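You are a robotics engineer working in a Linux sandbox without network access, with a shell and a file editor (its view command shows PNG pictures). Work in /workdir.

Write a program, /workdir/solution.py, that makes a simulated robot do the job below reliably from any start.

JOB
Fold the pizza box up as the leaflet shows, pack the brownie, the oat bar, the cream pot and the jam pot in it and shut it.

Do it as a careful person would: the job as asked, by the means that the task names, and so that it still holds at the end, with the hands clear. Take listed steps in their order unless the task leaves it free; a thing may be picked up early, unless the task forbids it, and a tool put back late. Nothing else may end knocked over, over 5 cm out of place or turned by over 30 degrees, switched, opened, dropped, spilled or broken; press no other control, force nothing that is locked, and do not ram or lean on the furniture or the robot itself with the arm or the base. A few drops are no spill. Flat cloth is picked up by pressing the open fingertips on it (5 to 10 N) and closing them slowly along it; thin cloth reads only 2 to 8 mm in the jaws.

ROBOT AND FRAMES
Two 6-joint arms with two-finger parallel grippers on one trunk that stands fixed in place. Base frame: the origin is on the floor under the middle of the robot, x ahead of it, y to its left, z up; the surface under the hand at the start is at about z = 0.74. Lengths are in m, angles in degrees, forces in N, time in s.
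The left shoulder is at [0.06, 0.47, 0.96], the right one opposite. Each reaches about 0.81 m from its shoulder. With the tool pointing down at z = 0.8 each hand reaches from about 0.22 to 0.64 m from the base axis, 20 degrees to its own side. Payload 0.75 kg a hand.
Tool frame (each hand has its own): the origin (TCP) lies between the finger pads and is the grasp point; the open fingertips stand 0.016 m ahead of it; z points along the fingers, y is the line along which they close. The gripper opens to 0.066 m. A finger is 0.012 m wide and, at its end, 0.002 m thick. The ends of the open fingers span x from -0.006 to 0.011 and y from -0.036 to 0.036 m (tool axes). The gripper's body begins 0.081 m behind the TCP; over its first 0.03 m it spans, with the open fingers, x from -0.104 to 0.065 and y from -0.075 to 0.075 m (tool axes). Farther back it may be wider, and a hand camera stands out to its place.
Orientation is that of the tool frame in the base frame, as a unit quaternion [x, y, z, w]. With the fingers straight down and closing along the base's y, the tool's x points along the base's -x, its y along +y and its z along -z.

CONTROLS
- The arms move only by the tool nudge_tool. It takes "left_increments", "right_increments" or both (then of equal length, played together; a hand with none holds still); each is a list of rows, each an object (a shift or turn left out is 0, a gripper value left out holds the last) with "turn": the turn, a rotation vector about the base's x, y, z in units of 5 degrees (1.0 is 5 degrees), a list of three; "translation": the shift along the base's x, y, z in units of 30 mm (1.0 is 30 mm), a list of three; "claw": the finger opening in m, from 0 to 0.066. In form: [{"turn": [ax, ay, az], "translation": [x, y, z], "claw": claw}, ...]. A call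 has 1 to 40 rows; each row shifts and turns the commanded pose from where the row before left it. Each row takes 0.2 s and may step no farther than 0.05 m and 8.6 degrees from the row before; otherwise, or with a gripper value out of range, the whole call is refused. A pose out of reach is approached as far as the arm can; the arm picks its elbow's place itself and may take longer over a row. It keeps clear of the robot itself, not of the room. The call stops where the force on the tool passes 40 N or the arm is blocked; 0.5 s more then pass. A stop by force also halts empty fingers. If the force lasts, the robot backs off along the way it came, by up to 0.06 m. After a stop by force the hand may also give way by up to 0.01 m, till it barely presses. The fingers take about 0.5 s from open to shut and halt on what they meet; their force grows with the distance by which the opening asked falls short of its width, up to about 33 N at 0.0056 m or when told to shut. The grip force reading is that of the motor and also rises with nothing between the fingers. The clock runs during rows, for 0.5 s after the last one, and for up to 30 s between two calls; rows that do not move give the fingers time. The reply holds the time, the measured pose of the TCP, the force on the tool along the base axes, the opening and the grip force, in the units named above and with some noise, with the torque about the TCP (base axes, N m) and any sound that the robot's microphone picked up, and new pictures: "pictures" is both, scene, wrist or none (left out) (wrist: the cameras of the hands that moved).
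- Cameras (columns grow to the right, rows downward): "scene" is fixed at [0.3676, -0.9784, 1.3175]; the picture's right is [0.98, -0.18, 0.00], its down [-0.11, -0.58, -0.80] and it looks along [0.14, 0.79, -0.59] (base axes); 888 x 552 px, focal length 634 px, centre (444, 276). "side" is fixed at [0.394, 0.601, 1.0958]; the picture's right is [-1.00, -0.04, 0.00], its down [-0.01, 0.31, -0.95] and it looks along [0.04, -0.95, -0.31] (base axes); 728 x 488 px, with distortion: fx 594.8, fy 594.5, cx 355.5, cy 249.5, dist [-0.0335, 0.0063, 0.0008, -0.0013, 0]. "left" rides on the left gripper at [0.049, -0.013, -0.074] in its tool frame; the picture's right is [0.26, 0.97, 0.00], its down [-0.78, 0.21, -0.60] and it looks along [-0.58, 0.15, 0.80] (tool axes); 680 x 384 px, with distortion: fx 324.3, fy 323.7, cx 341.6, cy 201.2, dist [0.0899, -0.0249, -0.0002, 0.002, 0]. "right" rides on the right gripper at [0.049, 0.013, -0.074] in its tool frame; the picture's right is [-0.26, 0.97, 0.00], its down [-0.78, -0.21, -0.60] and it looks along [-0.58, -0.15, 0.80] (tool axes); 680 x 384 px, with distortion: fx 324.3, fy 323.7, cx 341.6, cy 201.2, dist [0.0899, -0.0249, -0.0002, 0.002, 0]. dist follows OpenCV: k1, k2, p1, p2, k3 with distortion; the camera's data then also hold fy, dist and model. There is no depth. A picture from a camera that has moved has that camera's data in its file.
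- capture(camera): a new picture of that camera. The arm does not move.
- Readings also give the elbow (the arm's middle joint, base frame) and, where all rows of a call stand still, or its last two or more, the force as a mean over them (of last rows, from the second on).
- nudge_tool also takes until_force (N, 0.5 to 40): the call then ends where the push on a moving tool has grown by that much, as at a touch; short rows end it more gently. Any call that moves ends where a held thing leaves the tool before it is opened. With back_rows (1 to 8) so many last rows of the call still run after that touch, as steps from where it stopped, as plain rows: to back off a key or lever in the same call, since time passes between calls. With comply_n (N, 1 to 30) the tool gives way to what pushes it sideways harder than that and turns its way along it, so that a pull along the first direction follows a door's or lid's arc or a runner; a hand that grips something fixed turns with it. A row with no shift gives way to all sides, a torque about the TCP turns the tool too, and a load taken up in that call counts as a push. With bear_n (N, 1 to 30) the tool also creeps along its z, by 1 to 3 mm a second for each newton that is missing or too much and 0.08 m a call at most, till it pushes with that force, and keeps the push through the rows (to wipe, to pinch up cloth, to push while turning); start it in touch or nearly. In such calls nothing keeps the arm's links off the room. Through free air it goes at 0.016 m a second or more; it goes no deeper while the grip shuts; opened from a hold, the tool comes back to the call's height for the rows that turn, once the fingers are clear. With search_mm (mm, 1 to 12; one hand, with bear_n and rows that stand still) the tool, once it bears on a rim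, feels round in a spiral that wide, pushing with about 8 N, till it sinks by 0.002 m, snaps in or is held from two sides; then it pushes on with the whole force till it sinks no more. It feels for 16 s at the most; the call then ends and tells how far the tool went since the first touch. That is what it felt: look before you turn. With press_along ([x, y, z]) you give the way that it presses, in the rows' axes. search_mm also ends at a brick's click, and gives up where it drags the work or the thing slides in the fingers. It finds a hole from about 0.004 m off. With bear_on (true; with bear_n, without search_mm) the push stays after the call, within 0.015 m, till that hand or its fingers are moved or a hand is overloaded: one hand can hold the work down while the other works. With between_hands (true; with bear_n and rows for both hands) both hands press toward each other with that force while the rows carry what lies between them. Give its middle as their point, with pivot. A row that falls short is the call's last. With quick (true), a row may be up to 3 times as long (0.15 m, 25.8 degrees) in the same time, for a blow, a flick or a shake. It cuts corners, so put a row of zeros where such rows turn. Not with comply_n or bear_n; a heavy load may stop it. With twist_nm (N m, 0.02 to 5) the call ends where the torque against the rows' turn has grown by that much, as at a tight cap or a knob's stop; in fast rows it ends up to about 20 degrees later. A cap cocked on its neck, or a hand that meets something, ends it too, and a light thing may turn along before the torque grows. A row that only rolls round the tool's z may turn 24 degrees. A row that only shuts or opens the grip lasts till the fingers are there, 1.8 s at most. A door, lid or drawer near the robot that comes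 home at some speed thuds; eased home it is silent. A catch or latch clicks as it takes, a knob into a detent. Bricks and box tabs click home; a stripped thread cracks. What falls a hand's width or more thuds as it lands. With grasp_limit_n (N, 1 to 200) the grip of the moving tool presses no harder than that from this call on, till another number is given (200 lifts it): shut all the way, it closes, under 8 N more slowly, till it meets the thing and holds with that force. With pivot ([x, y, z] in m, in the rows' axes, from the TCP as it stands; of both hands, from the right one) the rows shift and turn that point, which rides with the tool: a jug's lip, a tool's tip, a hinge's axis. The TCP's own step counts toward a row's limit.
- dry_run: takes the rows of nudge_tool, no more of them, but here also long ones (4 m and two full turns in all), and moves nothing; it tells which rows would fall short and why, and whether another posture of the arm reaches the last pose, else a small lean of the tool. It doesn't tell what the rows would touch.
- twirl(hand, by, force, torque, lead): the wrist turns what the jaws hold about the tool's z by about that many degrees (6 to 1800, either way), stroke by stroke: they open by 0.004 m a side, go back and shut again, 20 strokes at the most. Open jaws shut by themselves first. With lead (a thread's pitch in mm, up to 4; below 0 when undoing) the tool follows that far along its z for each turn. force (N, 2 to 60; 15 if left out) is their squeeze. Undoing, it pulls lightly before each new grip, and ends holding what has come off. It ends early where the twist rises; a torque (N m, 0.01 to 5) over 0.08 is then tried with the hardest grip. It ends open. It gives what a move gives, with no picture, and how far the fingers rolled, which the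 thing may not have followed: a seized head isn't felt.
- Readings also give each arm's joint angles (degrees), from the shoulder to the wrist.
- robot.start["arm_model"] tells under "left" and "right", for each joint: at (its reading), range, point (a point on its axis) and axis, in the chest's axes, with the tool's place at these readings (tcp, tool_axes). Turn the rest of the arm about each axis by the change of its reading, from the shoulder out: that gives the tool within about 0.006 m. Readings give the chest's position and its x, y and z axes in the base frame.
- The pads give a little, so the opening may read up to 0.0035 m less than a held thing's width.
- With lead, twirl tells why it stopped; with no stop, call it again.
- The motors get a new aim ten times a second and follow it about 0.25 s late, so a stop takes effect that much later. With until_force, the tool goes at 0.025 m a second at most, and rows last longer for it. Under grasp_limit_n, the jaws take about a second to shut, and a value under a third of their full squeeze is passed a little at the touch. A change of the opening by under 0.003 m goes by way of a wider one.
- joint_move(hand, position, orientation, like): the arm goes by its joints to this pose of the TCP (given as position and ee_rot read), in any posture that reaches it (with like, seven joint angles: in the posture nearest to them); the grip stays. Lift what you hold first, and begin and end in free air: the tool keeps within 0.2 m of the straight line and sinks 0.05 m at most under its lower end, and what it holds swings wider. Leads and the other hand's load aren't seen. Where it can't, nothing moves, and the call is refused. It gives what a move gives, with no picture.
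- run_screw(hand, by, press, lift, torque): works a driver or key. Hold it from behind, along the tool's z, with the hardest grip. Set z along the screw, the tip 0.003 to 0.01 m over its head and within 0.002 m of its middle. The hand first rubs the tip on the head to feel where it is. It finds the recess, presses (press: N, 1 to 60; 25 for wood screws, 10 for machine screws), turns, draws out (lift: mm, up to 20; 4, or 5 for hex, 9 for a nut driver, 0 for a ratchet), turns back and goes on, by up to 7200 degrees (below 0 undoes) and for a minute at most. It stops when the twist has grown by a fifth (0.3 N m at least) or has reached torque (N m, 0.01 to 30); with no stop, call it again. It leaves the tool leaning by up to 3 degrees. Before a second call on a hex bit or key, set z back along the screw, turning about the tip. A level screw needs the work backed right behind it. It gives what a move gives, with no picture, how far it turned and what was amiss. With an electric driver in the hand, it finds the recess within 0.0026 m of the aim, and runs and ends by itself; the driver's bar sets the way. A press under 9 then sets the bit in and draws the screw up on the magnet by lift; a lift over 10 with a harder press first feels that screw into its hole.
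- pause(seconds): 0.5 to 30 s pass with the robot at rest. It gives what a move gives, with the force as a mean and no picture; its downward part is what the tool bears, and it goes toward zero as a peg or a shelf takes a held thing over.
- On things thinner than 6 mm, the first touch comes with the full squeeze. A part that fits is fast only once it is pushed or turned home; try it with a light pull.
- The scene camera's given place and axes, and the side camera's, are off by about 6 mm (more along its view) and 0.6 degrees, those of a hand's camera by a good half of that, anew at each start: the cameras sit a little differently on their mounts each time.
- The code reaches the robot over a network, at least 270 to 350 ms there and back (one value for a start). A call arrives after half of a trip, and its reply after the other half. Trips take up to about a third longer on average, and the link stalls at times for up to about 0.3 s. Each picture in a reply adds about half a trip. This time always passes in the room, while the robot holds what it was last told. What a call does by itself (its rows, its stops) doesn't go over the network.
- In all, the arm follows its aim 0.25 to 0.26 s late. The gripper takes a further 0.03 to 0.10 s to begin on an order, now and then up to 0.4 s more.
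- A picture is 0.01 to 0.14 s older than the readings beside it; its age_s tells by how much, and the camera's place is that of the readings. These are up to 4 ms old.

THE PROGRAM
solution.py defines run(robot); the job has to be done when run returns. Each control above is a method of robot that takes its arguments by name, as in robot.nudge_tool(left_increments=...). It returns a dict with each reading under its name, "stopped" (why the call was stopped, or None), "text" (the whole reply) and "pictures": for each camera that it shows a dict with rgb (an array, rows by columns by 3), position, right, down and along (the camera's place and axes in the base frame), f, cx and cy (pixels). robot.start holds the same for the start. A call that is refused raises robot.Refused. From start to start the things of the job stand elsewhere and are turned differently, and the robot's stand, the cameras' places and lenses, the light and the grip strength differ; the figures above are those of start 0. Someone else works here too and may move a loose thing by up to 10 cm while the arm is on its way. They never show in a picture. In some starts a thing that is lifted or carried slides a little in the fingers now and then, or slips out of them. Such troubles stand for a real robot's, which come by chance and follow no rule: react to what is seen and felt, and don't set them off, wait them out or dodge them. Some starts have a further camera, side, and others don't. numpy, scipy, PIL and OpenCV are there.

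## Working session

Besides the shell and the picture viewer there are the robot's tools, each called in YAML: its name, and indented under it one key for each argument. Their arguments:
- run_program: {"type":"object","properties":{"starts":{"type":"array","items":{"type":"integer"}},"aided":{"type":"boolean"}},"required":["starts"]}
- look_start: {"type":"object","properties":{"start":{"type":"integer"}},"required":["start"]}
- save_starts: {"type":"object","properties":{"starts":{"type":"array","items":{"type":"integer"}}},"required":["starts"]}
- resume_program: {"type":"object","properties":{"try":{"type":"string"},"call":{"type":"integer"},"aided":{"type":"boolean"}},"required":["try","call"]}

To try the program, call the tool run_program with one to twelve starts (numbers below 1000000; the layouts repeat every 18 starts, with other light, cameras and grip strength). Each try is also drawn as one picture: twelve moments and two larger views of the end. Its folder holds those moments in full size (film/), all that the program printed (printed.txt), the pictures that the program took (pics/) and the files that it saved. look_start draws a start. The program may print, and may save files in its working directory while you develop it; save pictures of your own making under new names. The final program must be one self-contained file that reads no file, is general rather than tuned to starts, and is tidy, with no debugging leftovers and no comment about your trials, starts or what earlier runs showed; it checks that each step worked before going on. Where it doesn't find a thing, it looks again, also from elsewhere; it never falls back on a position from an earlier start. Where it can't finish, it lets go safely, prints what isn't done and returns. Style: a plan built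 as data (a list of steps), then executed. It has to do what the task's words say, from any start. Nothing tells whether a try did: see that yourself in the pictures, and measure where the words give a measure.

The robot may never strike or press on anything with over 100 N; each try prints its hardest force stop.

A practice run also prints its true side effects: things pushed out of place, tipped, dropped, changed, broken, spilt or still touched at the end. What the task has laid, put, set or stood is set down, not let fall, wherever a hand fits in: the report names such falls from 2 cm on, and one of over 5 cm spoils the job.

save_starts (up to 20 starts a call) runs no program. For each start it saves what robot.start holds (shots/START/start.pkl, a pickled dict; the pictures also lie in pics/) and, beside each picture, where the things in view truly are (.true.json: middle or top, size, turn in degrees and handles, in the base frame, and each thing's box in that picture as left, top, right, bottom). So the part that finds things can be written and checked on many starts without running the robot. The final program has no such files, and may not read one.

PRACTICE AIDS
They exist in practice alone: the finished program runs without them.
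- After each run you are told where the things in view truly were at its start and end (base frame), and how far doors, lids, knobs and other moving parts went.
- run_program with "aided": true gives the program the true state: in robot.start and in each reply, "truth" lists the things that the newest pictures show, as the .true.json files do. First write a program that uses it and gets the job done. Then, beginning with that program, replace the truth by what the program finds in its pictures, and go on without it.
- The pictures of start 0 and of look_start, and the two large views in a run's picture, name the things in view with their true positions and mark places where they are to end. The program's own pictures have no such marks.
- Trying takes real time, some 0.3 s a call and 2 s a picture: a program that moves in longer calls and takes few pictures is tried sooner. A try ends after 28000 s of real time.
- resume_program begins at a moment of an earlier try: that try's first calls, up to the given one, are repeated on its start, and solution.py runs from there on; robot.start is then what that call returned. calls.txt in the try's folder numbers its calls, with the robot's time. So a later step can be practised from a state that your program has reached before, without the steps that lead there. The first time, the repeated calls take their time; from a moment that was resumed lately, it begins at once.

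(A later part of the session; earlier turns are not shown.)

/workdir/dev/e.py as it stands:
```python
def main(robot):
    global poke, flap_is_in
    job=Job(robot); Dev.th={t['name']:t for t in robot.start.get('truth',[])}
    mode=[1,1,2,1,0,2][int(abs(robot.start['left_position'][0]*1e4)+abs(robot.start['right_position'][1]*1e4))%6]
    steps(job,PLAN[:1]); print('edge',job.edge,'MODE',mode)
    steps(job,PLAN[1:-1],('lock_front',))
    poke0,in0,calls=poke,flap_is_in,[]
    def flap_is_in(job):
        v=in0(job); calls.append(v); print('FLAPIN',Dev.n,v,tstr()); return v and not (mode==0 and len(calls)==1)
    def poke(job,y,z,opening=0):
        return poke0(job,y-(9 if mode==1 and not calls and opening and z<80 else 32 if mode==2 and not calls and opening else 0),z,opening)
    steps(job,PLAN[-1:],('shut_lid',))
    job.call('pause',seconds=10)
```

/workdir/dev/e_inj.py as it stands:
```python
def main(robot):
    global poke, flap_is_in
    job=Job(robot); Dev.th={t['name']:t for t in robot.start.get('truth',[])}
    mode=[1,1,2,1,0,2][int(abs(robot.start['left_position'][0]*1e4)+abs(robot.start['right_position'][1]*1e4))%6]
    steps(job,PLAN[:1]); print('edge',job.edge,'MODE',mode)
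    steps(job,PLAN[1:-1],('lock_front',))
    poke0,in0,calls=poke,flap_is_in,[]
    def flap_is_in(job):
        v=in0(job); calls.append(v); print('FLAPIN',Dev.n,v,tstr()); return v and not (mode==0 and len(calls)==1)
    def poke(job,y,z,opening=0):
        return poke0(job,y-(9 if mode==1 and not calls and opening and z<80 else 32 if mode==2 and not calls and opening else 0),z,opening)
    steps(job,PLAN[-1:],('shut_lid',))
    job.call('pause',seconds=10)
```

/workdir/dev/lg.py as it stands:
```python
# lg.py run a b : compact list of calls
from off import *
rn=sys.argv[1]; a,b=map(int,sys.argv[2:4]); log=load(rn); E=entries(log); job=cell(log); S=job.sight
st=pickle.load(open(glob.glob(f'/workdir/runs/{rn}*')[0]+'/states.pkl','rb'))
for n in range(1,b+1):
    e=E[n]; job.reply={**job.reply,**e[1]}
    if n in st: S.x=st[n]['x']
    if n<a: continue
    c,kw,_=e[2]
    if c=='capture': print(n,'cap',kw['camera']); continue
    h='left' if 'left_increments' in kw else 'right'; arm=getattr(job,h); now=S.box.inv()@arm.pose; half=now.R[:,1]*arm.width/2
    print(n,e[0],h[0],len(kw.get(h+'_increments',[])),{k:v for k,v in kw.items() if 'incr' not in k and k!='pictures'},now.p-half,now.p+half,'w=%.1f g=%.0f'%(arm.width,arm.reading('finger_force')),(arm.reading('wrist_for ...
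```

```bash
cd /workdir/dev; sed -i "s/,now.p-half,now.p+half,/,[round(1000*r['claw'],1) if 'claw' in r else '-' for r in kw.get(h+'_increments',[])][:12] if 'grasp_limit_n' in kw else '',now.p-half,now.p+half,/" lg.py; python3 lg.py 099_start79 286 305; python3 lg.py 099_start72 280 325 | grep grasp;  python3 lg.py 099_start78 285 343 | grep grasp
```

```text
286 fold WT r 2 {}  [   2.2 -119.9    2.5] [   2.  -185.7   -0.4] w=65.8 g=0 [ 4.  7. 22.]  
287 fold WT r 4 {'grasp_limit_n': 11} [50.0, '-', '-', '-'] [   2.1 -121.5    2.6] [   2.1 -184.1   -0.2] w=62.7 g=10 [ -1. -10.  22.]  
288 fold WT r 3 {'grasp_limit_n': 10} [56.6, 53.4, '-'] [   2.2 -120.2    2.5] [   2.5 -181.6   10.7] w=62.0 g=9 [ -3. -13.  23.]  
289 fold WT r 4 {'grasp_limit_n': 7} ['-', '-', '-', '-'] [   2.5 -119.9    3.2] [   2.7 -175.9   24.7] w=60.0 g=9 [ -7. -14.  23.]  
290 fold WT r 7 {'grasp_limit_n': 4} ['-', 49.7, '-', '-', '-', '-', '-'] [   5.4 -120.8    4. ] [   4.7 -160.3   34.7] w=50.0 g=0 [0. 0. 3.] stopped in row 7 (right hand): the held thing left the tool; the comma 
291 fold WT r 5 {'grasp_limit_n': 5} ['-', '-', '-', 56.0, 62.0] [   4.5 -120.9    3.5] [   4.3 -169.6   40.6] w=61.2 g=0 [ 8.  9. 19.]  
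292 fold WT r 10 {'grasp_limit_n': 200} ['-', '-', '-', '-', 66.0, 66.0, 66.0, 66.0, 66.0, 66.0] [  -0.1 -109.1   83.1] [   0.5 -175.1   83. ] w=66.0 g=0 [6. 7. 0.]  
293 cap scene
294 cap right
295 fold WT r 7 {}  [   0.3 -118.5   18.2] [   0.3 -184.5   17.3] w=66.0 g=0 [-1.  0.  3.]  
296 fold WT r 2 {}  [   1.7 -118.3    8. ] [   1.5 -184.3    6.8] w=66.0 g=0 [4. 4. 2.]  
297 fold WT r 2 {}  [  -0.2 -120.2    7.5] [   0.3 -186.2    7.3] w=66.0 g=0 [ 1. -1. -1.]  
298 fold WT r 1 {}  [  -2.8 -120.4    7.5] [  -2.9 -186.4    7.2] w=66.0 g=0 [-2. -2.  2.]  
299 fold WT r 3 {}  [  -0.7 -117.7    2.6] [  -0.8 -183.6    1.7] w=65.9 g=0 [-5. -6. 26.]  
300 fold WT r 4 {'grasp_limit_n': 11} [46.8, '-', '-', '-'] [  -0.2 -117.7    2.7] [  -0.2 -179.4    2.3] w=61.7 g=9 [ -6. -15.  21.]  
301 fold WT r 2 {'grasp_limit_n': 10} [52.7, '-'] [  -0.2 -116.6    2.8] [   0.1 -176.8    9.9] w=60.6 g=8 [ -6. -14.  20.]  
302 fold WT r 4 {'grasp_limit_n': 7} ['-', '-', '-', '-'] [   0.1 -116.7    3.2] [   0.4 -169.7   23.8] w=56.9 g=8 [ -5. -10.  23.]  
303 fold WT r 5 {'grasp_limit_n': 4} ['-', '-', '-', 49.0, '-'] [   3.3 -118.     4.2] [   3.  -149.8   29.7] w=40.8 g=0 [ -1. -11.  28.]  
304 fold WT r 3 {'grasp_limit_n': 7} ['-', '-', '-'] [   3.4 -116.9    3.8] [   2.8 -151.7   34.8] w=46.6 g=0 [-3. -8. 21.]  
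305 fold WT r 0 {'seconds': 2}  [   3.4 -116.7    3.7] [   2.8 -151.1   34.4] w=46.2 g=0 [-3. -8. 22.]  
287 fold WT r 6 {'grasp_limit_n': 8} [44.0, '-', '-', '-', '-', '-'] [   2.7 -120.8    1.8] [   2.6 -183.5   -0.8] w=62.7 g=8 [ -6. -13.  21.]  
291 fold WT r 4 {'grasp_limit_n': 11} [49.7, '-', '-', '-'] [   2.9 -120.3    1.9] [   2.9 -182.7   -1.1] w=62.4 g=9 [-2. -8. 21.]  
292 fold WT r 3 {'grasp_limit_n': 10} [56.3, 53.1, '-'] [   3.5 -120.1    1.9] [   3.2 -181.3    9.7] w=61.7 g=8 [ -6. -16.  22.]  
293 fold WT r 4 {'grasp_limit_n': 7} ['-', '-', '-', '-'] [   3.8 -119.7    2.3] [   3.6 -175.6   23.5] w=59.7 g=8 [ -5. -13.  22.]  
294 fold WT r 7 {'grasp_limit_n': 4} ['-', 49.5, '-', '-', '-', '-', '-'] [   4.3 -119.2    3.5] [   3.9 -163.2   37.8] w=55.8 g=2 [ -6. -13.  19.]  
296 fold WT r 5 {'grasp_limit_n': 5} ['-', '-', '-', 60.9, 66.0] [   4.9 -117.8    3.5] [   3.7 -169.4   43.4] w=65.3 g=0 [ 7.  8. 14.]  
297 fold WT r 10 {'grasp_limit_n': 200} [66.0, 66.0, 66.0, 66.0, 66.0, 66.0, 66.0, 66.0, 66.0, 66.0] [  -0.7 -110.    87.9] [  -1.1 -176.    88.3] w=66.0 g=0 [6. 8. 1.]  
305 fold WT r 4 {'grasp_limit_n': 11} [46.8, '-', '-', '-'] [   1.6 -116.3    1.8] [   1.5 -178.     1.5] w=61.7 g=9 [ -4. -11.  22.]  
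306 fold WT r 3 {'grasp_limit_n': 10} [51.3, '-', '-'] [   2.4 -115.1    2.1] [   2.1 -173.9   12.1] w=59.7 g=8 [ -5. -14.  21.]  
307 fold WT r 4 {'grasp_limit_n': 7} ['-', '-', '-', '-'] [   2.7 -115.6    2.4] [   2.4 -167.4   24. ] w=56.1 g=8 [ -6. -14.  22.]  
308 fold WT r 5 {'grasp_limit_n': 4} ['-', '-', '-', 47.4, '-'] [   3.2 -115.3    3.6] [   2.8 -153.8   35.3] w=49.8 g=2 [ -4. -11.  21.]  
309 fold WT r 3 {'grasp_limit_n': 7} ['-', '-', '-'] [   3.7 -114.5    4. ] [   3.1 -150.6   36.4] w=48.5 g=4 [ -3. -10.  20.]  
311 fold WT r 5 {'grasp_limit_n': 5} ['-', '-', '-', 54.5, 60.5] [   3.5 -115.5    3.9] [   2.2 -160.2   43.9] w=60.1 g=0 [ 5.  7. 13.]  
312 fold WT r 11 {'grasp_limit_n': 200} ['-', '-', '-', '-', 66.0, 66.0, 66.0, 66.0, 66.0, 66.0, 66.0] [  -1.7 -110.3   86.6] [  -2.1 -176.    87. ] w=65.7 g=0 [ 6.  7. -0.]  
319 fold WT r 3 {'grasp_limit_n': 10} [51.7, 48.3, '-'] [   0.2 -111.7    1.8] [   0.1 -160.5   10.3] w=49.5 g=0 [ -8. -14.  22.]  
320 fold WT r 4 {'grasp_limit_n': 7} ['-', '-', '-', '-'] [   1.1 -111.1    2.3] [   0.8 -153.5   20.6] w=46.2 g=0 [ -7. -13.  22.]  
321 fold WT r 5 {'grasp_limit_n': 4} ['-', '-', 44.8, '-', 40.1] [   1.6 -109.2    3.7] [   1.1 -138.4   28. ] w=38.0 g=0 [-2. -7. 20.]  
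322 fold WT r 6 {'grasp_limit_n': 7} ['-', 36.1, 31.9, 27.6, '-', '-'] [   1.6 -109.2    3.7] [   1.2 -127.6   20.3] w=24.8 g=0 [-4. -7. 23.]  
324 fold WT r 11 {'grasp_limit_n': 5} ['-', '-', '-', '-', 34.8, 40.0, 45.2, 50.4, 55.6, 60.8, 66.0] [   1.6 -109.2    3.6] [   0.4 -157.2   47. ] w=64.7 g=0 [ 6. 10. 17.]  
325 fold WT r 11 {'grasp_limit_n': 200} [66.0, 66.0, 66.0, 66.0, 66.0, 66.0, 66.0, 66.0, 66.0, 66.0, 66.0] [  -1.3 -112.    85.3] [  -1.4 -178.    86.4] w=66.0 g=0 [6. 8. 1.]  
290 fold WT r 6 {'grasp_limit_n': 8} [44.0, '-', '-', '-', '-', '-'] [   0.1 -122.2    2.5] [   0.1 -182.     0.1] w=59.8 g=8 [ -7. -12.  22.]  
294 fold WT r 4 {'grasp_limit_n': 11} [46.8, '-', '-', '-'] [   0.1 -121.3    2.3] [   0.2 -181.1   -0.1] w=59.8 g=9 [ -3. -11.  20.]  
295 fold WT r 3 {'grasp_limit_n': 10} [50.8, '-', '-'] [   0.8 -121.3    2.6] [   0.8 -179.9   10.8] w=59.2 g=10 [ -5. -13.  22.]  
296 fold WT r 4 {'grasp_limit_n': 7} ['-', '-', '-', '-'] [   0.7 -120.7    3. ] [   0.6 -173.7   24.8] w=57.3 g=6 [ -7. -14.  21.]  
297 fold WT r 7 {'grasp_limit_n': 4} ['-', 47.6, '-', '-', '-', '-', '-'] [   2.7 -121.3    4.4] [   1.9 -159.    36.1] w=49.3 g=8 [-3. -8. 20.]  
299 fold WT r 5 {'grasp_limit_n': 5} ['-', '-', '-', 52.8, 58.8] [   3.3 -121.7    4.1] [   2.4 -158.    34.6] w=47.4 g=0 [0. 0. 6.] stopped in row 1 (right hand): the held thing left the tool; the comma 
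300 fold WT r 10 {'grasp_limit_n': 200} [58.8, '-', '-', '-', 66.0, 66.0, 66.0, 66.0, 66.0, 66.0] [  -0.9 -109.8   82.5] [   0.1 -175.5   82.5] w=65.7 g=0 [6. 8. 1.]  
307 fold WT r 4 {'grasp_limit_n': 11} [46.8, '-', '-', '-'] [  -1.5 -117.8    2.7] [  -1.8 -179.2    2.6] w=61.4 g=10 [ -6. -13.  22.]  
308 fold WT r 2 {'grasp_limit_n': 10} [52.7, '-'] [  -0.8 -117.     2.6] [  -1.  -177.1    9.8] w=60.5 g=9 [ -9. -15.  23.]  
309 fold WT r 4 {'grasp_limit_n': 7} ['-', '-', '-', '-'] [  -0.5 -117.2    3.1] [  -0.6 -170.7   23.8] w=57.3 g=5 [ -9. -13.  24.]  
310 fold WT r 5 {'grasp_limit_n': 4} ['-', '-', '-', 48.9, '-'] [   0.7 -117.3    4.4] [   0.1 -155.2   35.4] w=49.0 g=12 [ -3. -10.  26.]  
311 fold WT r 3 {'grasp_limit_n': 7} ['-', '-', '-'] [   3.2 -117.2    4.1] [   2.1 -154.    34.4] w=47.7 g=0 [-0. -1.  4.] stopped in row 1 (right hand): the held thing left the tool; the comma 
312 fold WT r 5 {'grasp_limit_n': 5} ['-', '-', '-', 53.7, 59.7] [   2.4 -116.9    4. ] [   2.1 -161.4   43.1] w=59.2 g=0 [ 6.  7. 17.]  
313 fold WT r 10 {'grasp_limit_n': 200} ['-', '-', '-', '-', 66.0, 66.0, 66.0, 66.0, 66.0, 66.0] [  -0.8 -108.5   82.3] [   0.1 -174.5   82.1] w=66.0 g=0 [6. 8. 0.]  
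335 fold WT r 4 {'grasp_limit_n': 11} [46.8, '-', '-', '-'] [  -0.6 -116.     2.7] [  -0.5 -175.8    3. ] w=59.8 g=10 [ -7. -15.  21.]  
336 fold WT r 3 {'grasp_limit_n': 10} [51.5, '-', '-'] [   0.3 -113.9    2.8] [   0.6 -170.3   12.9] w=57.3 g=10 [ -6. -12.  20.]  
337 fold WT r 4 {'grasp_limit_n': 7} ['-', '-', '-', '-'] [   1.  -112.7    3.1] [   1.2 -161.4   24.2] w=53.0 g=2 [ -8. -14.  18.]  
338 fold WT r 5 {'grasp_limit_n': 4} ['-', 47.3, '-', '-', 43.2] [   1.5 -112.9    4.5] [   1.2 -146.5   33.3] w=44.3 g=3 [-4. -8. 19.]  
339 fold WT r 8 {'grasp_limit_n': 7} ['-', 40.0, 36.2, 32.1, 27.8, 23.4, '-', '-'] [   2.3 -112.3    4.3] [   2.  -131.9   22. ] w=26.4 g=0 [-1. -1.  4.] stopped in row 8 (right hand): the held thing left the tool; the comma 
340 fold WT r 10 {'grasp_limit_n': 5} ['-', '-', '-', 32.0, 37.6, 43.3, 48.9, 54.5, 60.1, 65.8] [   2.3 -112.5    3.5] [   1.7 -160.6   46. ] w=64.2 g=0 [ 6.  9. 21.]  
341 fold WT r 11 {'grasp_limit_n': 200} ['-', '-', '-', '-', 66.0, 66.0, 66.0, 66.0, 66.0, 66.0, 66.0] [   0.1 -108.5   81.7] [   0.6 -174.2   81.2] w=65.7 g=0 [ 5. 10.  0.]  
```

```bash
cd /workdir/dev; ls; wc -l src/*.py final.py e_full.py e_inj.py; cat final.py; cat e_full.py; cat mk.sh
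```

```text
a.png
all0.png
all1.png
an1.py
an14.py
an14b.py
an14c.py
an14d.py
an14e.py
an2.py
b.png
bench.py
bench2.py
bench3.py
cal.py
dry.py
e.py
e1.py
e_full.py
e_inj.py
e_tog.py
f00.png
f04.png
f05.png
f06.png
f07.png
f08.png
f09.png
f10.png
f11.png
f12.png
f13.png
f14.png
f15.png
f16.png
final.py
fit0.py
g1.py
kin.py
lag0.npy
lag13.npy
lag7.npy
lg.py
lib0.py
lib1.py
lk.py
m1_old.py
meas0.pkl
meas13.pkl
meas7.pkl
mk.sh
mont.py
off.py
old
old_m4.py
p0.py
p1.py
p2.py
p_none.py
pnp0.pkl
reach.py
rep.py
snk.pkl
src
t1.py
t10.py
t11.py
t12.py
t13.py
t14.py
t15.py
t16.py
t17.py
t18.py
t19.py
t2.py
t20.py
t21.py
t22.py
t23.py
t24.py
t25.py
t26.py
t27.py
t28.py
t29.py
t3.py
t30.py
t31.py
t32.py
t33.py
t34.py
t35.py
t36.py
t37.py
t38.py
t39.py
t4.py
t40.py
t41.py
t5.py
t6.py
t7.py
t8.py
t9.py
tau0.npz
tau13.npz
tau7.npz
top.py
tv.py
util.py
v.py
x.py
x_old.py
x_old2.py
x_old3.py
x_old4.py
  100 src/dev.py
  115 src/m0_geom.py
  109 src/m1_card.py
  351 src/m2_sight.py
  169 src/m3_arm.py
   93 src/m4_job.py
  399 src/m5_fold.py
  193 src/m6_lid.py
   83 src/m7_a_snack.py
  168 src/m7_pack.py
   30 src/m8_plan.py
   28 final.py
    5 e_full.py
   13 e_inj.py
 1856 total


def withdraw(arm):
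    """Set down what a hand carries, let go and get clear."""
    arm.anchor()
    if arm.claw == 0 and arm.width > 25:
        arm.move(Pose([*arm.goal.p[:2], arm.job.sight.box.p[2] + 7], arm.goal.R), step=5, until_force=8)
    arm.move(arm.goal, claw=min(OPEN, arm.width + 12), wait=3, grasp_limit_n=200)
    arm.move(arm.goal @ Pose(-60 * Z), step=12)
    arm.park()


def run(robot):
    job = Job(robot)
    for number, (step, *details) in enumerate(PLAN):
        try:
            step(job, *details)
        except (Trouble, robot.Refused) as reason:
            print(f'Stopped: {reason}. Not done:')
            for step, *details in PLAN[number:]:
                print('-', step.__name__.replace('_', ' '), *(detail for detail in details if isinstance(detail, str)))
            for arm in (job.left, job.right):
                try:
                    withdraw(arm)
                except (Trouble, robot.Refused) as reason:
                    print(f'The {arm.name} hand stays where it is: {reason}.')
            return
    print('The box is folded, packed and shut.')
def main(robot):
    job=Job(robot); Dev.th={t['name']:t for t in robot.start.get('truth',[])}
    steps(job,PLAN[:1]); print('edge',job.edge)
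    steps(job,PLAN[1:],('lock_front','lift_lid','raise_lid','tuck_flap','press_lid','hold_front'))
    job.call('pause',seconds=10)
cd /workdir/dev; cat src/m*.py src/dev.py cal.py x.py e.py > ../solution.py; python -m py_compile ../solution.py
```

```bash
cd /workdir/dev; cat src/m5_fold.py
```

```text
FRONT = 'front wall', 'wall top', 'inner wall'
SIDES = 'right side', 'left side'
# For each flap: its length from the crease, where along the crease the hand takes it, and how far the hand may lean.
FLAPS = {'right side': (43.3, 0, 42), 'left side': (43.3, 0, 42), 'wall top': (47.7, 0, 42), 'front wall': (44.6, 0, 42),
         'right lid wing': (35.8, 236, 39), 'left lid wing': (35.8, -236, 39), 'lid flap': (33.4, 0, 39)}


def wrench(force, lever, torque=0):
    return np.r_[force, np.cross(lever, force) + torque]


def in_steps(openings):
    """These openings, ending at the last one, with no change of under 3 mm."""
    steps = [openings[-1]]
    for opening in openings[-2::-1]:
        steps.append(opening if opening - steps[-1] > 3.2 else steps[-1])
    return steps[::-1]


class Section:
    """A cut across a crease, for the right hand to work in: u runs outward from the crease, v up from the table.
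    The inner fingertip is the pin that holds the card down; the hand's lean is toward it."""

    def __init__(self, job, name):
        self.job, self.arm, self.name = job, job.right, name
        self.length, self.along, self.most = FLAPS[name]
        self.side = self.arm.easier(self.trial)

    def trial(self, side):
        self.side = side
        return [self.pose((-10, 4), lean, 50) for lean in (0, self.most)]

    @property
    def frame(self):
        panel = PANELS[self.name]
        R = np.array([panel.out, np.cross(Z, panel.out), Z]).T
        return self.job.sight.box @ Pose(panel.crease * [1, 1, 0] + self.along * R[:, 1], R)

    def pose(self, pin, lean, opening):
        R = turn(-Y, lean)
        return self.frame @ Pose(vec(pin[0], 0, pin[1]) + R[:, 0] * opening / 2, R @ down(90 * self.side))

    def astride(self, angle, radius):
        """The pose with the fingers either side of the flap, reaching to that radius."""
        R = turn(-Y, angle - 90)
        return self.frame @ Pose(2.5 * Z + R[:, 2] * radius, R @ down(90 * self.side))

    def push(self, pose, at, press, inward=0, moment=0):
        frame = self.frame
        return wrench(frame.R @ vec(-inward, 0, -press), frame([at[0], 0, at[1]]) - pose.p, -moment * frame.R[:, 1])

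    def tips(self):
        """Where the inner and the outer fingertip are."""
        now = self.frame.inv() @ self.arm.pose
        half = now.R[:, 1] * np.sign(now.R[0, 1]) * self.arm.width / 2
        return (now.p - half)[::2], (now.p + half)[::2]

    def outer_face(self, angle, radius):
        c, s = np.cos(np.radians(angle)), np.sin(np.radians(angle))
        return np.multiply.outer(radius, [c, s]) + CARD / 2 * vec(s, 1 - c)

    def opening(self, angle, inside, lean):
        """The opening at which the outer finger touches the flap."""
        c, s = np.cos(np.radians(lean)), np.sin(np.radians(lean))
        points = self.outer_face(angle, np.linspace(0, self.length, 60)) - [-inside, CARD]
        depth = points @ [-s, c]
        return (points @ [c, s] - 0.087 * depth)[depth >= min(0, depth.max())].max()

    def descend(self, pose, wide=0):
        out = wide * self.frame.R[:, 0]
        self.arm.move(pose + (62 + 1.6 * wide) * Z + out, pose + 30 * Z + out, pose + 13 * Z, step=15)
        self.arm.settle(pose + 6 * Z, tries=2)
        self.arm.move(pose + 0.5 * Z, step=4, free=False)

    def bear(self, pin, lean, opening, press, inward=0, at=None, **options):
        pose = self.pose(pin, lean, opening)
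        return self.arm.move(pose, push=self.push(pose, at or pin, press, inward), free=False, **options)


def prise(cut, inside):
    """Get the outer fingertip below the edge of a flap that lies flat: lift the edge a little by friction, let go,
    and use the gap that the crease leaves. Returns the pin's place and the lean with both fingertips down."""
    arm, pin = cut.arm, (-inside, CARD)
    cut.descend(cut.pose((-inside, 5), -4.3, OPEN))
    cut.bear((-inside, 5), -4.3, OPEN, 16, at=(OPEN - inside, 0), wait=2)
    table = cut.tips()[1][1]
    cut.bear(pin, -0.7, OPEN, 22, wait=1)
    card = cut.tips()[0][1]
    pin, opening = (-inside, card), inside + cut.length - 2.5
    level = -np.degrees((card - table) / opening)
    cut.bear(pin, level, OPEN, 24, wait=2)
    cut.bear(pin, level, opening, 24, claw=opening - 14, wait=5, grasp_limit_n=8)
    opening = arm.width
    wide = min(OPEN, opening + 4)
    cut.bear(pin, level + 3.2 * cut.length / opening, opening, 24)
    cut.bear(pin, level + 3.2 * cut.length / opening, wide, 24, claw=wide, wait=2)
    cut.bear(pin, level, wide, 24, wait=1)
    return pin, level, opening


def bite(cut, inside, start, end):
    """Fold a flap from one angle to another with one hand: the pin holds the card, the outer finger takes
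    the flap's edge, and the hand leans and shuts so as to follow it."""
    job, arm = cut.job, cut.arm
    most = min(cut.most, np.degrees(np.arcsin(min(1, 23 / inside))))
    while most > 15 and arm.solve(cut.pose((-inside - 8, 0), most, 20))[1] > 1:
        most -= 2
    press, inward = (24, 5) if start < 45 else (21, 3)
    if start == 0 and cut.name != 'front wall':
        pin, level, opening = prise(cut, inside)
    else:
        pin, level, opening = (-inside, 3.4), -2 if start < 12 else -0.5, cut.opening(start, inside, 0) - 1
        cut.descend(cut.pose(pin, level, OPEN), 9 if start < 30 and cut.name == 'front wall' else 0)
        cut.bear(pin, level, OPEN, press, wait=2)
    if start < 25:
        cut.bear(pin, level, opening, press, inward, claw=opening - 13, wait=3, grasp_limit_n=11)
        if start < 12 and cut.name != 'front wall':
            inside = arm.width + 2 - cut.length
    angles = np.linspace(start, end, int((end - start) / 5) + 2)[1:]
    rising = np.minimum(most, level + 0.96 * cut.length / (cut.length + min(inside, 18)) * (angles - start))
    flat = [np.degrees(np.arctan2(*(cut.outer_face(angle, cut.length - 11) - pin)[::-1])) for angle in angles]
    leans = np.where(angles > 135, np.minimum(rising, flat), rising)
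    openings = np.array([cut.opening(angle, inside, lean) - 1 for angle, lean in zip(angles, leans)])
    short = np.maximum(np.interp(rising, [8, 25], [7, 0.5 if start >= 12 else 7]), np.interp(angles, [90, 115, 150, 165], [0, 2.5, 2.5, 0]))
    claws = np.array(in_steps([arm.claw, *(openings - short)])[1:])
    for part, grip in ((rising <= 10, 10), ((rising > 10) & (rising <= 24), 7), ((rising > 24) & (rising < most), 4), (rising >= most, 7)):
        if part.any():
            path, lean = [cut.pose(pin, *stage) for stage in zip(leans[part], openings[part])], leans[part][-1]
            reply = arm.move(*path, claw=claws[part], push=cut.push(path[-1], pin, press, inward, 100 + 3 * lean), free=False, grasp_limit_n=grip, wait=2 * part[-1])
            if reply['stopped']:
                break
    else:
        job.call('pause', seconds=8 if end > 90 else 2)
    if lean < most and end > 135:
        lean = most
        arm.move(cut.pose(pin, lean, arm.width), push=cut.push(arm.goal, pin, press), free=False, spin=4)
    wide = min(OPEN, max(arm.width + 12, cut.opening(0.62 * (end - 13.5), inside, lean) + 8))
    openings = np.linspace(arm.width, wide, max(2, int((wide - arm.width) / 5)) + 1)[1:]
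    path = [arm.goal] * 3 + [cut.pose(pin, lean, opening) for opening in openings]
    arm.move(*path, claw=[arm.claw] * 3 + [*openings], push=cut.push(arm.goal, pin, 13), free=False, grasp_limit_n=5)
    arm.move(arm.goal, arm.goal + 3 * Z, arm.goal + 45 * turn(-cut.frame.R[:, 1], lean / 2) @ Z, cut.pose((-25, 85), 0, OPEN), claw=[wide] * 3 + [OPEN], grasp_limit_n=200)


def see_bent(job, name, start, end, others):
    """See where a crease has come to rest after being bent from start to end; others are the ranges of creases that moved with it."""
    rest = max(start, 0.62 * (end - 13.5) + 3)
    job.sight.doubt(folds={name: (rest, 1)})
    job.look({name: (start - 6, rest + 17), **others}, 10)
    if start > 0 and job.sight.angles[name] < start - 2:
        job.look({name: (-2, start + 6)}, 2)


def fold(job, name, least, most):
    """Fold a flap, over to most at the farthest, till it stays at least so far up by itself."""
    sight = job.sight
    for attempt in range(10):
        if sight.angles[name] >= least - 2 * max(0, attempt - 4):
            return
        if name == 'front wall' and sight.angles[name] < 12:
            fold(job, 'wall top', 50, 113)
        keep_station(job)
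        cut = Section(job, name)
        job.hover(lambda: cut.pose((-25, 85), 0, OPEN))
        start = sight.angles[name] * (sight.angles[name] > 9)
        u, v = cut.outer_face(start, cut.length)
        inside = 4.5 if name == 'front wall' and start < 12 else min(22 if start < 12 else 46, 60.5 - u + 0.087 * v)
        rolled = start + 42 * (1 + min(inside, 18) / cut.length) + 4
        end = min(most, rolled if rolled < 80 else 130 if inside < 30 else 180)
        bite(cut, inside, start, end)
        if name in SIDES and end > 100:
            sight.doubt(folds={ear: (-9, 4) for ear in NAMES if PANELS[ear].parent == name})
        if name == 'wall top':
            sight.doubt(folds={'inner wall': (2, 2)})
        see_bent(job, name, start, end, {'wall top': (0, 72), **dict.fromkeys(SIDES, (70, 90))} if name == 'front wall' else {})
    raise Trouble(f'the {name} does not stay up')


def swing_ear(job, name, start, end):
    """Turn an ear about its upright crease: the pin stands where the ear is to go, and the outer finger brings it there."""
    sight, arm = job.sight, job.right
    inward, back = -X * (1 if 'right' in name else -1), Y * (1 if 'front' in name else -1)
    hinge = -86.5 * inward - 88 * back
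    top = hinge - 40 * np.cos(np.radians(sight.angles[PANELS[name].parent])) * inward

    def way(angle):
        return np.sin(np.radians(angle)) * inward - np.cos(np.radians(angle)) * back

    tilt, radius, beyond = (30, 42, 7) if end > 135 else (0, 36, 10)
    pin = hinge + radius * way(end + beyond) + (4 + tilt / 15) * Z
    angles, grips = np.linspace(start, end, 15), []
    for angle in angles:
        face = way(angle - 90)
        touch = top + (hinge - top) * min(1, max(0, (angle - 70) / 67)) + (radius - 6 + 6 * max(0, angle) / end) * way(angle) + 1.5 * face + pin * Z
        touch = touch + face * (12 - tilt / 5) * abs(np.cross(unit(touch - pin), face)[2]) * min(1, (end - angle) / 30)
        span = np.linalg.norm(touch - pin)
        grips.append((unit(touch - pin), np.clip(span - 3.5 * min(1, span / 20), 3, OPEN)))
    ways, claws = [grip[0] for grip in grips], np.array(in_steps([grip[1] for grip in grips]))
    first = unit(ways[0] + 0.25 * (claws[0] > 50 and not tilt) * way(start - 90))

    def pose(line, opening, side):
        R = turn(np.cross(line, Z), 4) @ turn(line, tilt * np.cross(back, inward)[2])
        return sight.box @ Pose(pin + R @ line * opening / 2, R @ down(np.degrees(np.arctan2(line[1], line[0])) + 90 * side))

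    def press(at):
        return wrench(-12 * Z, sight.box(pin) - at.p)

    side = arm.easier(lambda s: [pose(ways[i], claws[i], s) for i in (0, 7, 14)])
    job.hover(lambda: pose(first, OPEN, side) + 75 * Z)
    landing = pose(first, OPEN, side)
    arm.move(landing + 60 * Z, landing + 13 * Z, step=15)
    arm.settle(landing + 6 * Z, tries=2)
    arm.move(landing + 0.5 * Z, step=4, free=False)
    arm.move(landing, wait=2, push=press(landing), free=False)
    path = [pose(line, opening, side) for line, opening in zip(ways, claws)]
    arm.move(*path, claw=claws, push=press(path[-1]), free=False, wait=1, spin=5)
    job.call('pause', seconds=6 if end > 100 else 1)
    last = max(1, np.sum(angles < 0.62 * end - 12) - 1)
    arm.move(*path[last:-1][::-1], claw=claws[last:-1][::-1], push=press(path[last]), free=False, wait=1)
    arm.move(arm.goal + 3 * Z, push=np.zeros(6), free=False)
    arm.move(arm.goal + 65 * Z, arm.goal + 75 * Z, claw=[arm.claw, OPEN], step=15)


def fold_ear(job, name, least, most):
    """Turn an ear in, over to most at the farthest, till it stays at least so far in by itself."""
    wall = PANELS[name].parent
    for _ in range(5):
        start = job.sight.angles[name]
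        if start >= least:
            return
        keep_station(job)
        end = 78 if start < 12 else 130 if start < 62 else most
        swing_ear(job, name, min(start, -22) if start < 12 else start - 6, end)
        see_bent(job, name, start, end, {wall: np.clip(job.sight.angles[wall] + vec(-10, 9), 70, 91)})
    raise Trouble(f'the {name} does not stay in')


def set_station(job, x, y, yaw, within=28):
    """Choose where the box is to lie for the next creases to be in good reach; x counts from the table's edge."""
    job.station = vec(max(job.edge + x, 400), y, yaw, within)
    keep_station(job)


def make_room(job):
    """If the right side lies too near the robot or the table's edge for the hand, fold up the left side and draw the box away by that."""
    if job.sight.box([136, 0, 0])[0] < max(job.edge - 10, 240):
        fold(job, 'left side', 70, 156)
        set_station(job, 165, -275, 175)


def keep_station(job):
    """Slide the box by a side to its station, if it has strayed."""
    sight, arm = job.sight, job.right
    side = 'right side' if sight.angles['right side'] > 60 else 'left side'
    if job.station is None:
        return
    target = Pose([*job.station[:2], sight.box.p[2]], turn(Z, job.station[2]))
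    for _ in range(4):
        if np.linalg.norm(target.p[:2] - sight.box.p[:2]) < job.station[3] and abs(wrap(sight['box'][3] - job.station[2])) < job.station[3] / 3.5:
            return
        cut = Section(job, side)
        job.hover(lambda: cut.astride(90, 95))
        hold = cut.astride(sight.angles[side], 25)
        arm.move(hold + 40 * Z, hold, claw=30, step=10)
        arm.settle(hold)
        arm.move(arm.goal, claw=0, wait=3, free=False)
        arm.move(target @ sight.box.inv() @ hold, step=8, spin=3, free=False, wait=2)
        arm.move(arm.goal, claw=30, wait=3, free=False)
        sight.x[sight.index['box'][[0, 1, 3]]] = job.station[:3]
        arm.move(arm.goal + 40 * Z, cut.astride(90, 95), claw=[30, OPEN])
        job.look({side: sight.angles[side] + vec(-8, 8)}, 12)
    raise Trouble('the box does not slide along')


def straighten(job, name):
    """Set a side wall upright again after its ears have pushed it out."""
    sight, arm = job.sight, job.right
    if sight.angles[name] >= 85:
        return
    cut = Section(job, name)
    job.hover(lambda: cut.astride(90, 95))
    hold = cut.astride(sight.angles[name], 25)
    arm.move(hold + 40 * Z, hold, claw=30, step=10)
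    arm.move(arm.goal, claw=0, wait=3, free=False)
    arm.move(cut.astride(96, 24), spin=3, free=False, wait=3)
    arm.move(cut.astride(89, 25), cut.astride(89, 25), claw=[0, 30], spin=3, wait=3, free=False)
    arm.move(arm.goal + 40 * Z, cut.astride(90, 95), claw=[30, OPEN])
    job.look({name: (74, 96)})


def on_hook(wall, top, inner, radius):
    """A point on the inner wall's outer face, in the front wall's section."""
    return vec(0, CARD / 2) + 43.1 * polar(wall) + 7 * polar(wall + top) + radius * polar(wall + top + inner) + CARD / 2 * polar(wall + top + inner - 90)


def roll_over(cut):
    """Bring the inner wall over the ears with the inner finger, till the outer one can come down behind the front wall."""
    job, arm, opening = cut.job, cut.arm, 58
    start = wall, top, inner = [job.sight.angles[name] for name in FRONT]

    def behind(angles, clear=0):
        way = sum(angles)
        lean = np.interp(way, [150, 178, 189], [30, 0, -12])
        return cut.pose(on_hook(*angles, 40.7) - 9 * polar(max(way, 150)) + 2 * polar(lean) + clear * polar(60), lean, opening)

    job.hover(lambda: behind(start, 30), claw=opening)
    arm.move(behind(start, 30), behind(start, 8), step=12, claw=opening)
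    arm.settle(behind(start, 4))
    for angles in [(wall + 1, top + 12, 9), (62, top + 16, 10), (70, 80, 11), (80, 80, 13), (88, 82, 15), (91, 82, 16)]:
        if sum(angles) > sum(start):
            arm.move(behind(angles), step=4, wait=1)
    arm.move(cut.pose((-37, 41), -12, 51), cut.pose((-38, 40), -12, 44), claw=[51, 44], step=3, wait=1)


def roll_down(cut):
    """With the outer finger behind the front wall, lead the inner wall down past the ears in a light pinch."""
    press = 5
    for height, lean, opening in [(34, -9, 39), (26, -5, 34), (17, 0, 28), (5, 7, 26)]:
        for _ in range(5):
            cut.bear((2 - opening, height), lean, opening, press, claw=0, grasp_limit_n=6, step=3, wait=1)
            high = cut.tips()[0][1] - height
            press = np.clip(press + 0.7 * high, 0, 26)
            if high < 3:
                break


def pinch_home(cut):
    """Pinch the two walls together, rocking the hand till the inner one has scraped over the floor."""
    arm = cut.arm
    for lean, press, outward in [(7, -2, 0), (7, -2, 0), (18, -2, 0), (6, -2, 0), (18, -2, 0), (6, -2, 0), (-14, 10, 0), (-14, 22, 12), (-14, 22, 18), (7, -2, 0)]:
        pin = 2 - arm.width, max(6, -np.sin(np.radians(lean)) * arm.width)
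        cut.bear(pin, lean, arm.width - 1, press, -outward, (2, 0) if lean < 0 else pin, claw=0, grasp_limit_n=200, spin=3, wait=4)
        if arm.width < 13 or arm.width > 31 and lean < 10:
            break


def seat_tabs(cut):
    """Ease the pinch, so that the tabs can sink into their slots; stroke the two walls downward till both have clicked."""
    job, arm = cut.job, cut.arm
    for stroke in range(4):
        middle = np.mean(cut.tips(), 0)[0]
        cut.bear((middle - 4.5, 6), 0, 9, 14, grasp_limit_n=6, step=3, wait=6)
        arm.move(cut.pose((middle - 9, 7), 0, 18), claw=18, push=np.zeros(6), free=False, wait=4)
        if job.clicks >= 2 or stroke == 3:
            return
        arm.move(cut.pose((middle - 9, 27), 0, 18), step=6)
        arm.move(arm.goal, claw=0, free=False, wait=5, grasp_limit_n=12 + 6 * stroke)
        cut.bear((middle - 4.5, 14), 0, 9, 16 + 5 * stroke, step=3, wait=2)


def let_walls_go(cut):
    arm = cut.arm
    arm.move(arm.goal, claw=min(OPEN, arm.width + 11), wait=3, free=False, grasp_limit_n=200)
    arm.move(arm.goal + 75 * Z, cut.pose((-25, 105), 0, OPEN), claw=[arm.claw, OPEN], step=12)


def see_hook(job, top, inner):
    """See how the unlocked front walls stand, thought to be about so far bent."""
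    job.sight.doubt(folds={'front wall': (50, 1), 'wall top': (top, 1), 'inner wall': (inner, 1), 'right front ear': (84, 2), 'left front ear': (84, 2)})
    job.look({'front wall': (5, 75), 'wall top': (5, 75), 'inner wall': (-2, 70)}, 12)


def unroll(cut):
    """Open out walls that have sprung back into a hook, by pinching them from within and without."""
    job, arm = cut.job, cut.arm
    job.hover(lambda: cut.pose((-22, 105), 0, OPEN))
    arm.move(cut.pose((-22, 80), 0, OPEN), cut.pose((-22, 20), 0, OPEN), step=12)
    arm.move(cut.pose((-12, 20), 8, 25), claw=25, free=False, wait=3)
    arm.move(cut.pose((-1.5, 28), 0, 3), claw=0, free=False, step=5, wait=3)
    job.call('pause', seconds=10)
    arm.move(cut.pose((-12, 28), 0, 50), claw=50, free=False, step=4, wait=2)
    let_walls_go(cut)
    see_hook(job, 20, 28)


def lock_front(job):
    """Roll the front wall over the ears and lock its tabs in the floor. Left unlocked, it would lean out over the table."""
    sight = job.sight
    for _ in range(5):
        for side in SIDES:
            straighten(job, side)
        cut, job.clicks = Section(job, 'front wall'), 0
        roll_over(cut)
        roll_down(cut)
        pinch_home(cut)
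        if 6 < cut.arm.width < 16:
            seat_tabs(cut)
        let_walls_go(cut)
        sight.doubt(folds={'front wall': (89.5, 0.5), 'wall top': (81, 1), 'inner wall': (99, 1), 'right front ear': (88, 2), 'left front ear': (88, 2)})
        job.look(dict.fromkeys(SIDES, (80, 94)), 12)
        leaning = folded({**sight.angles, 'front wall': 55})['front wall'](np.mgrid[-70:71:7, -133:-120:3, 0:1].reshape(3, -1).T)
        if card_share(job, job.picture('right'), leaning) < 0.4:
            return
        see_hook(job, 55, 25)
        keep_station(job)
        fold(job, 'front wall', 40, 93)
        if sight.angles['wall top'] + sight.angles['inner wall'] > 70:
            unroll(Section(job, 'front wall'))
        keep_station(job)
    raise Trouble('the tabs do not stay in their slots')
```

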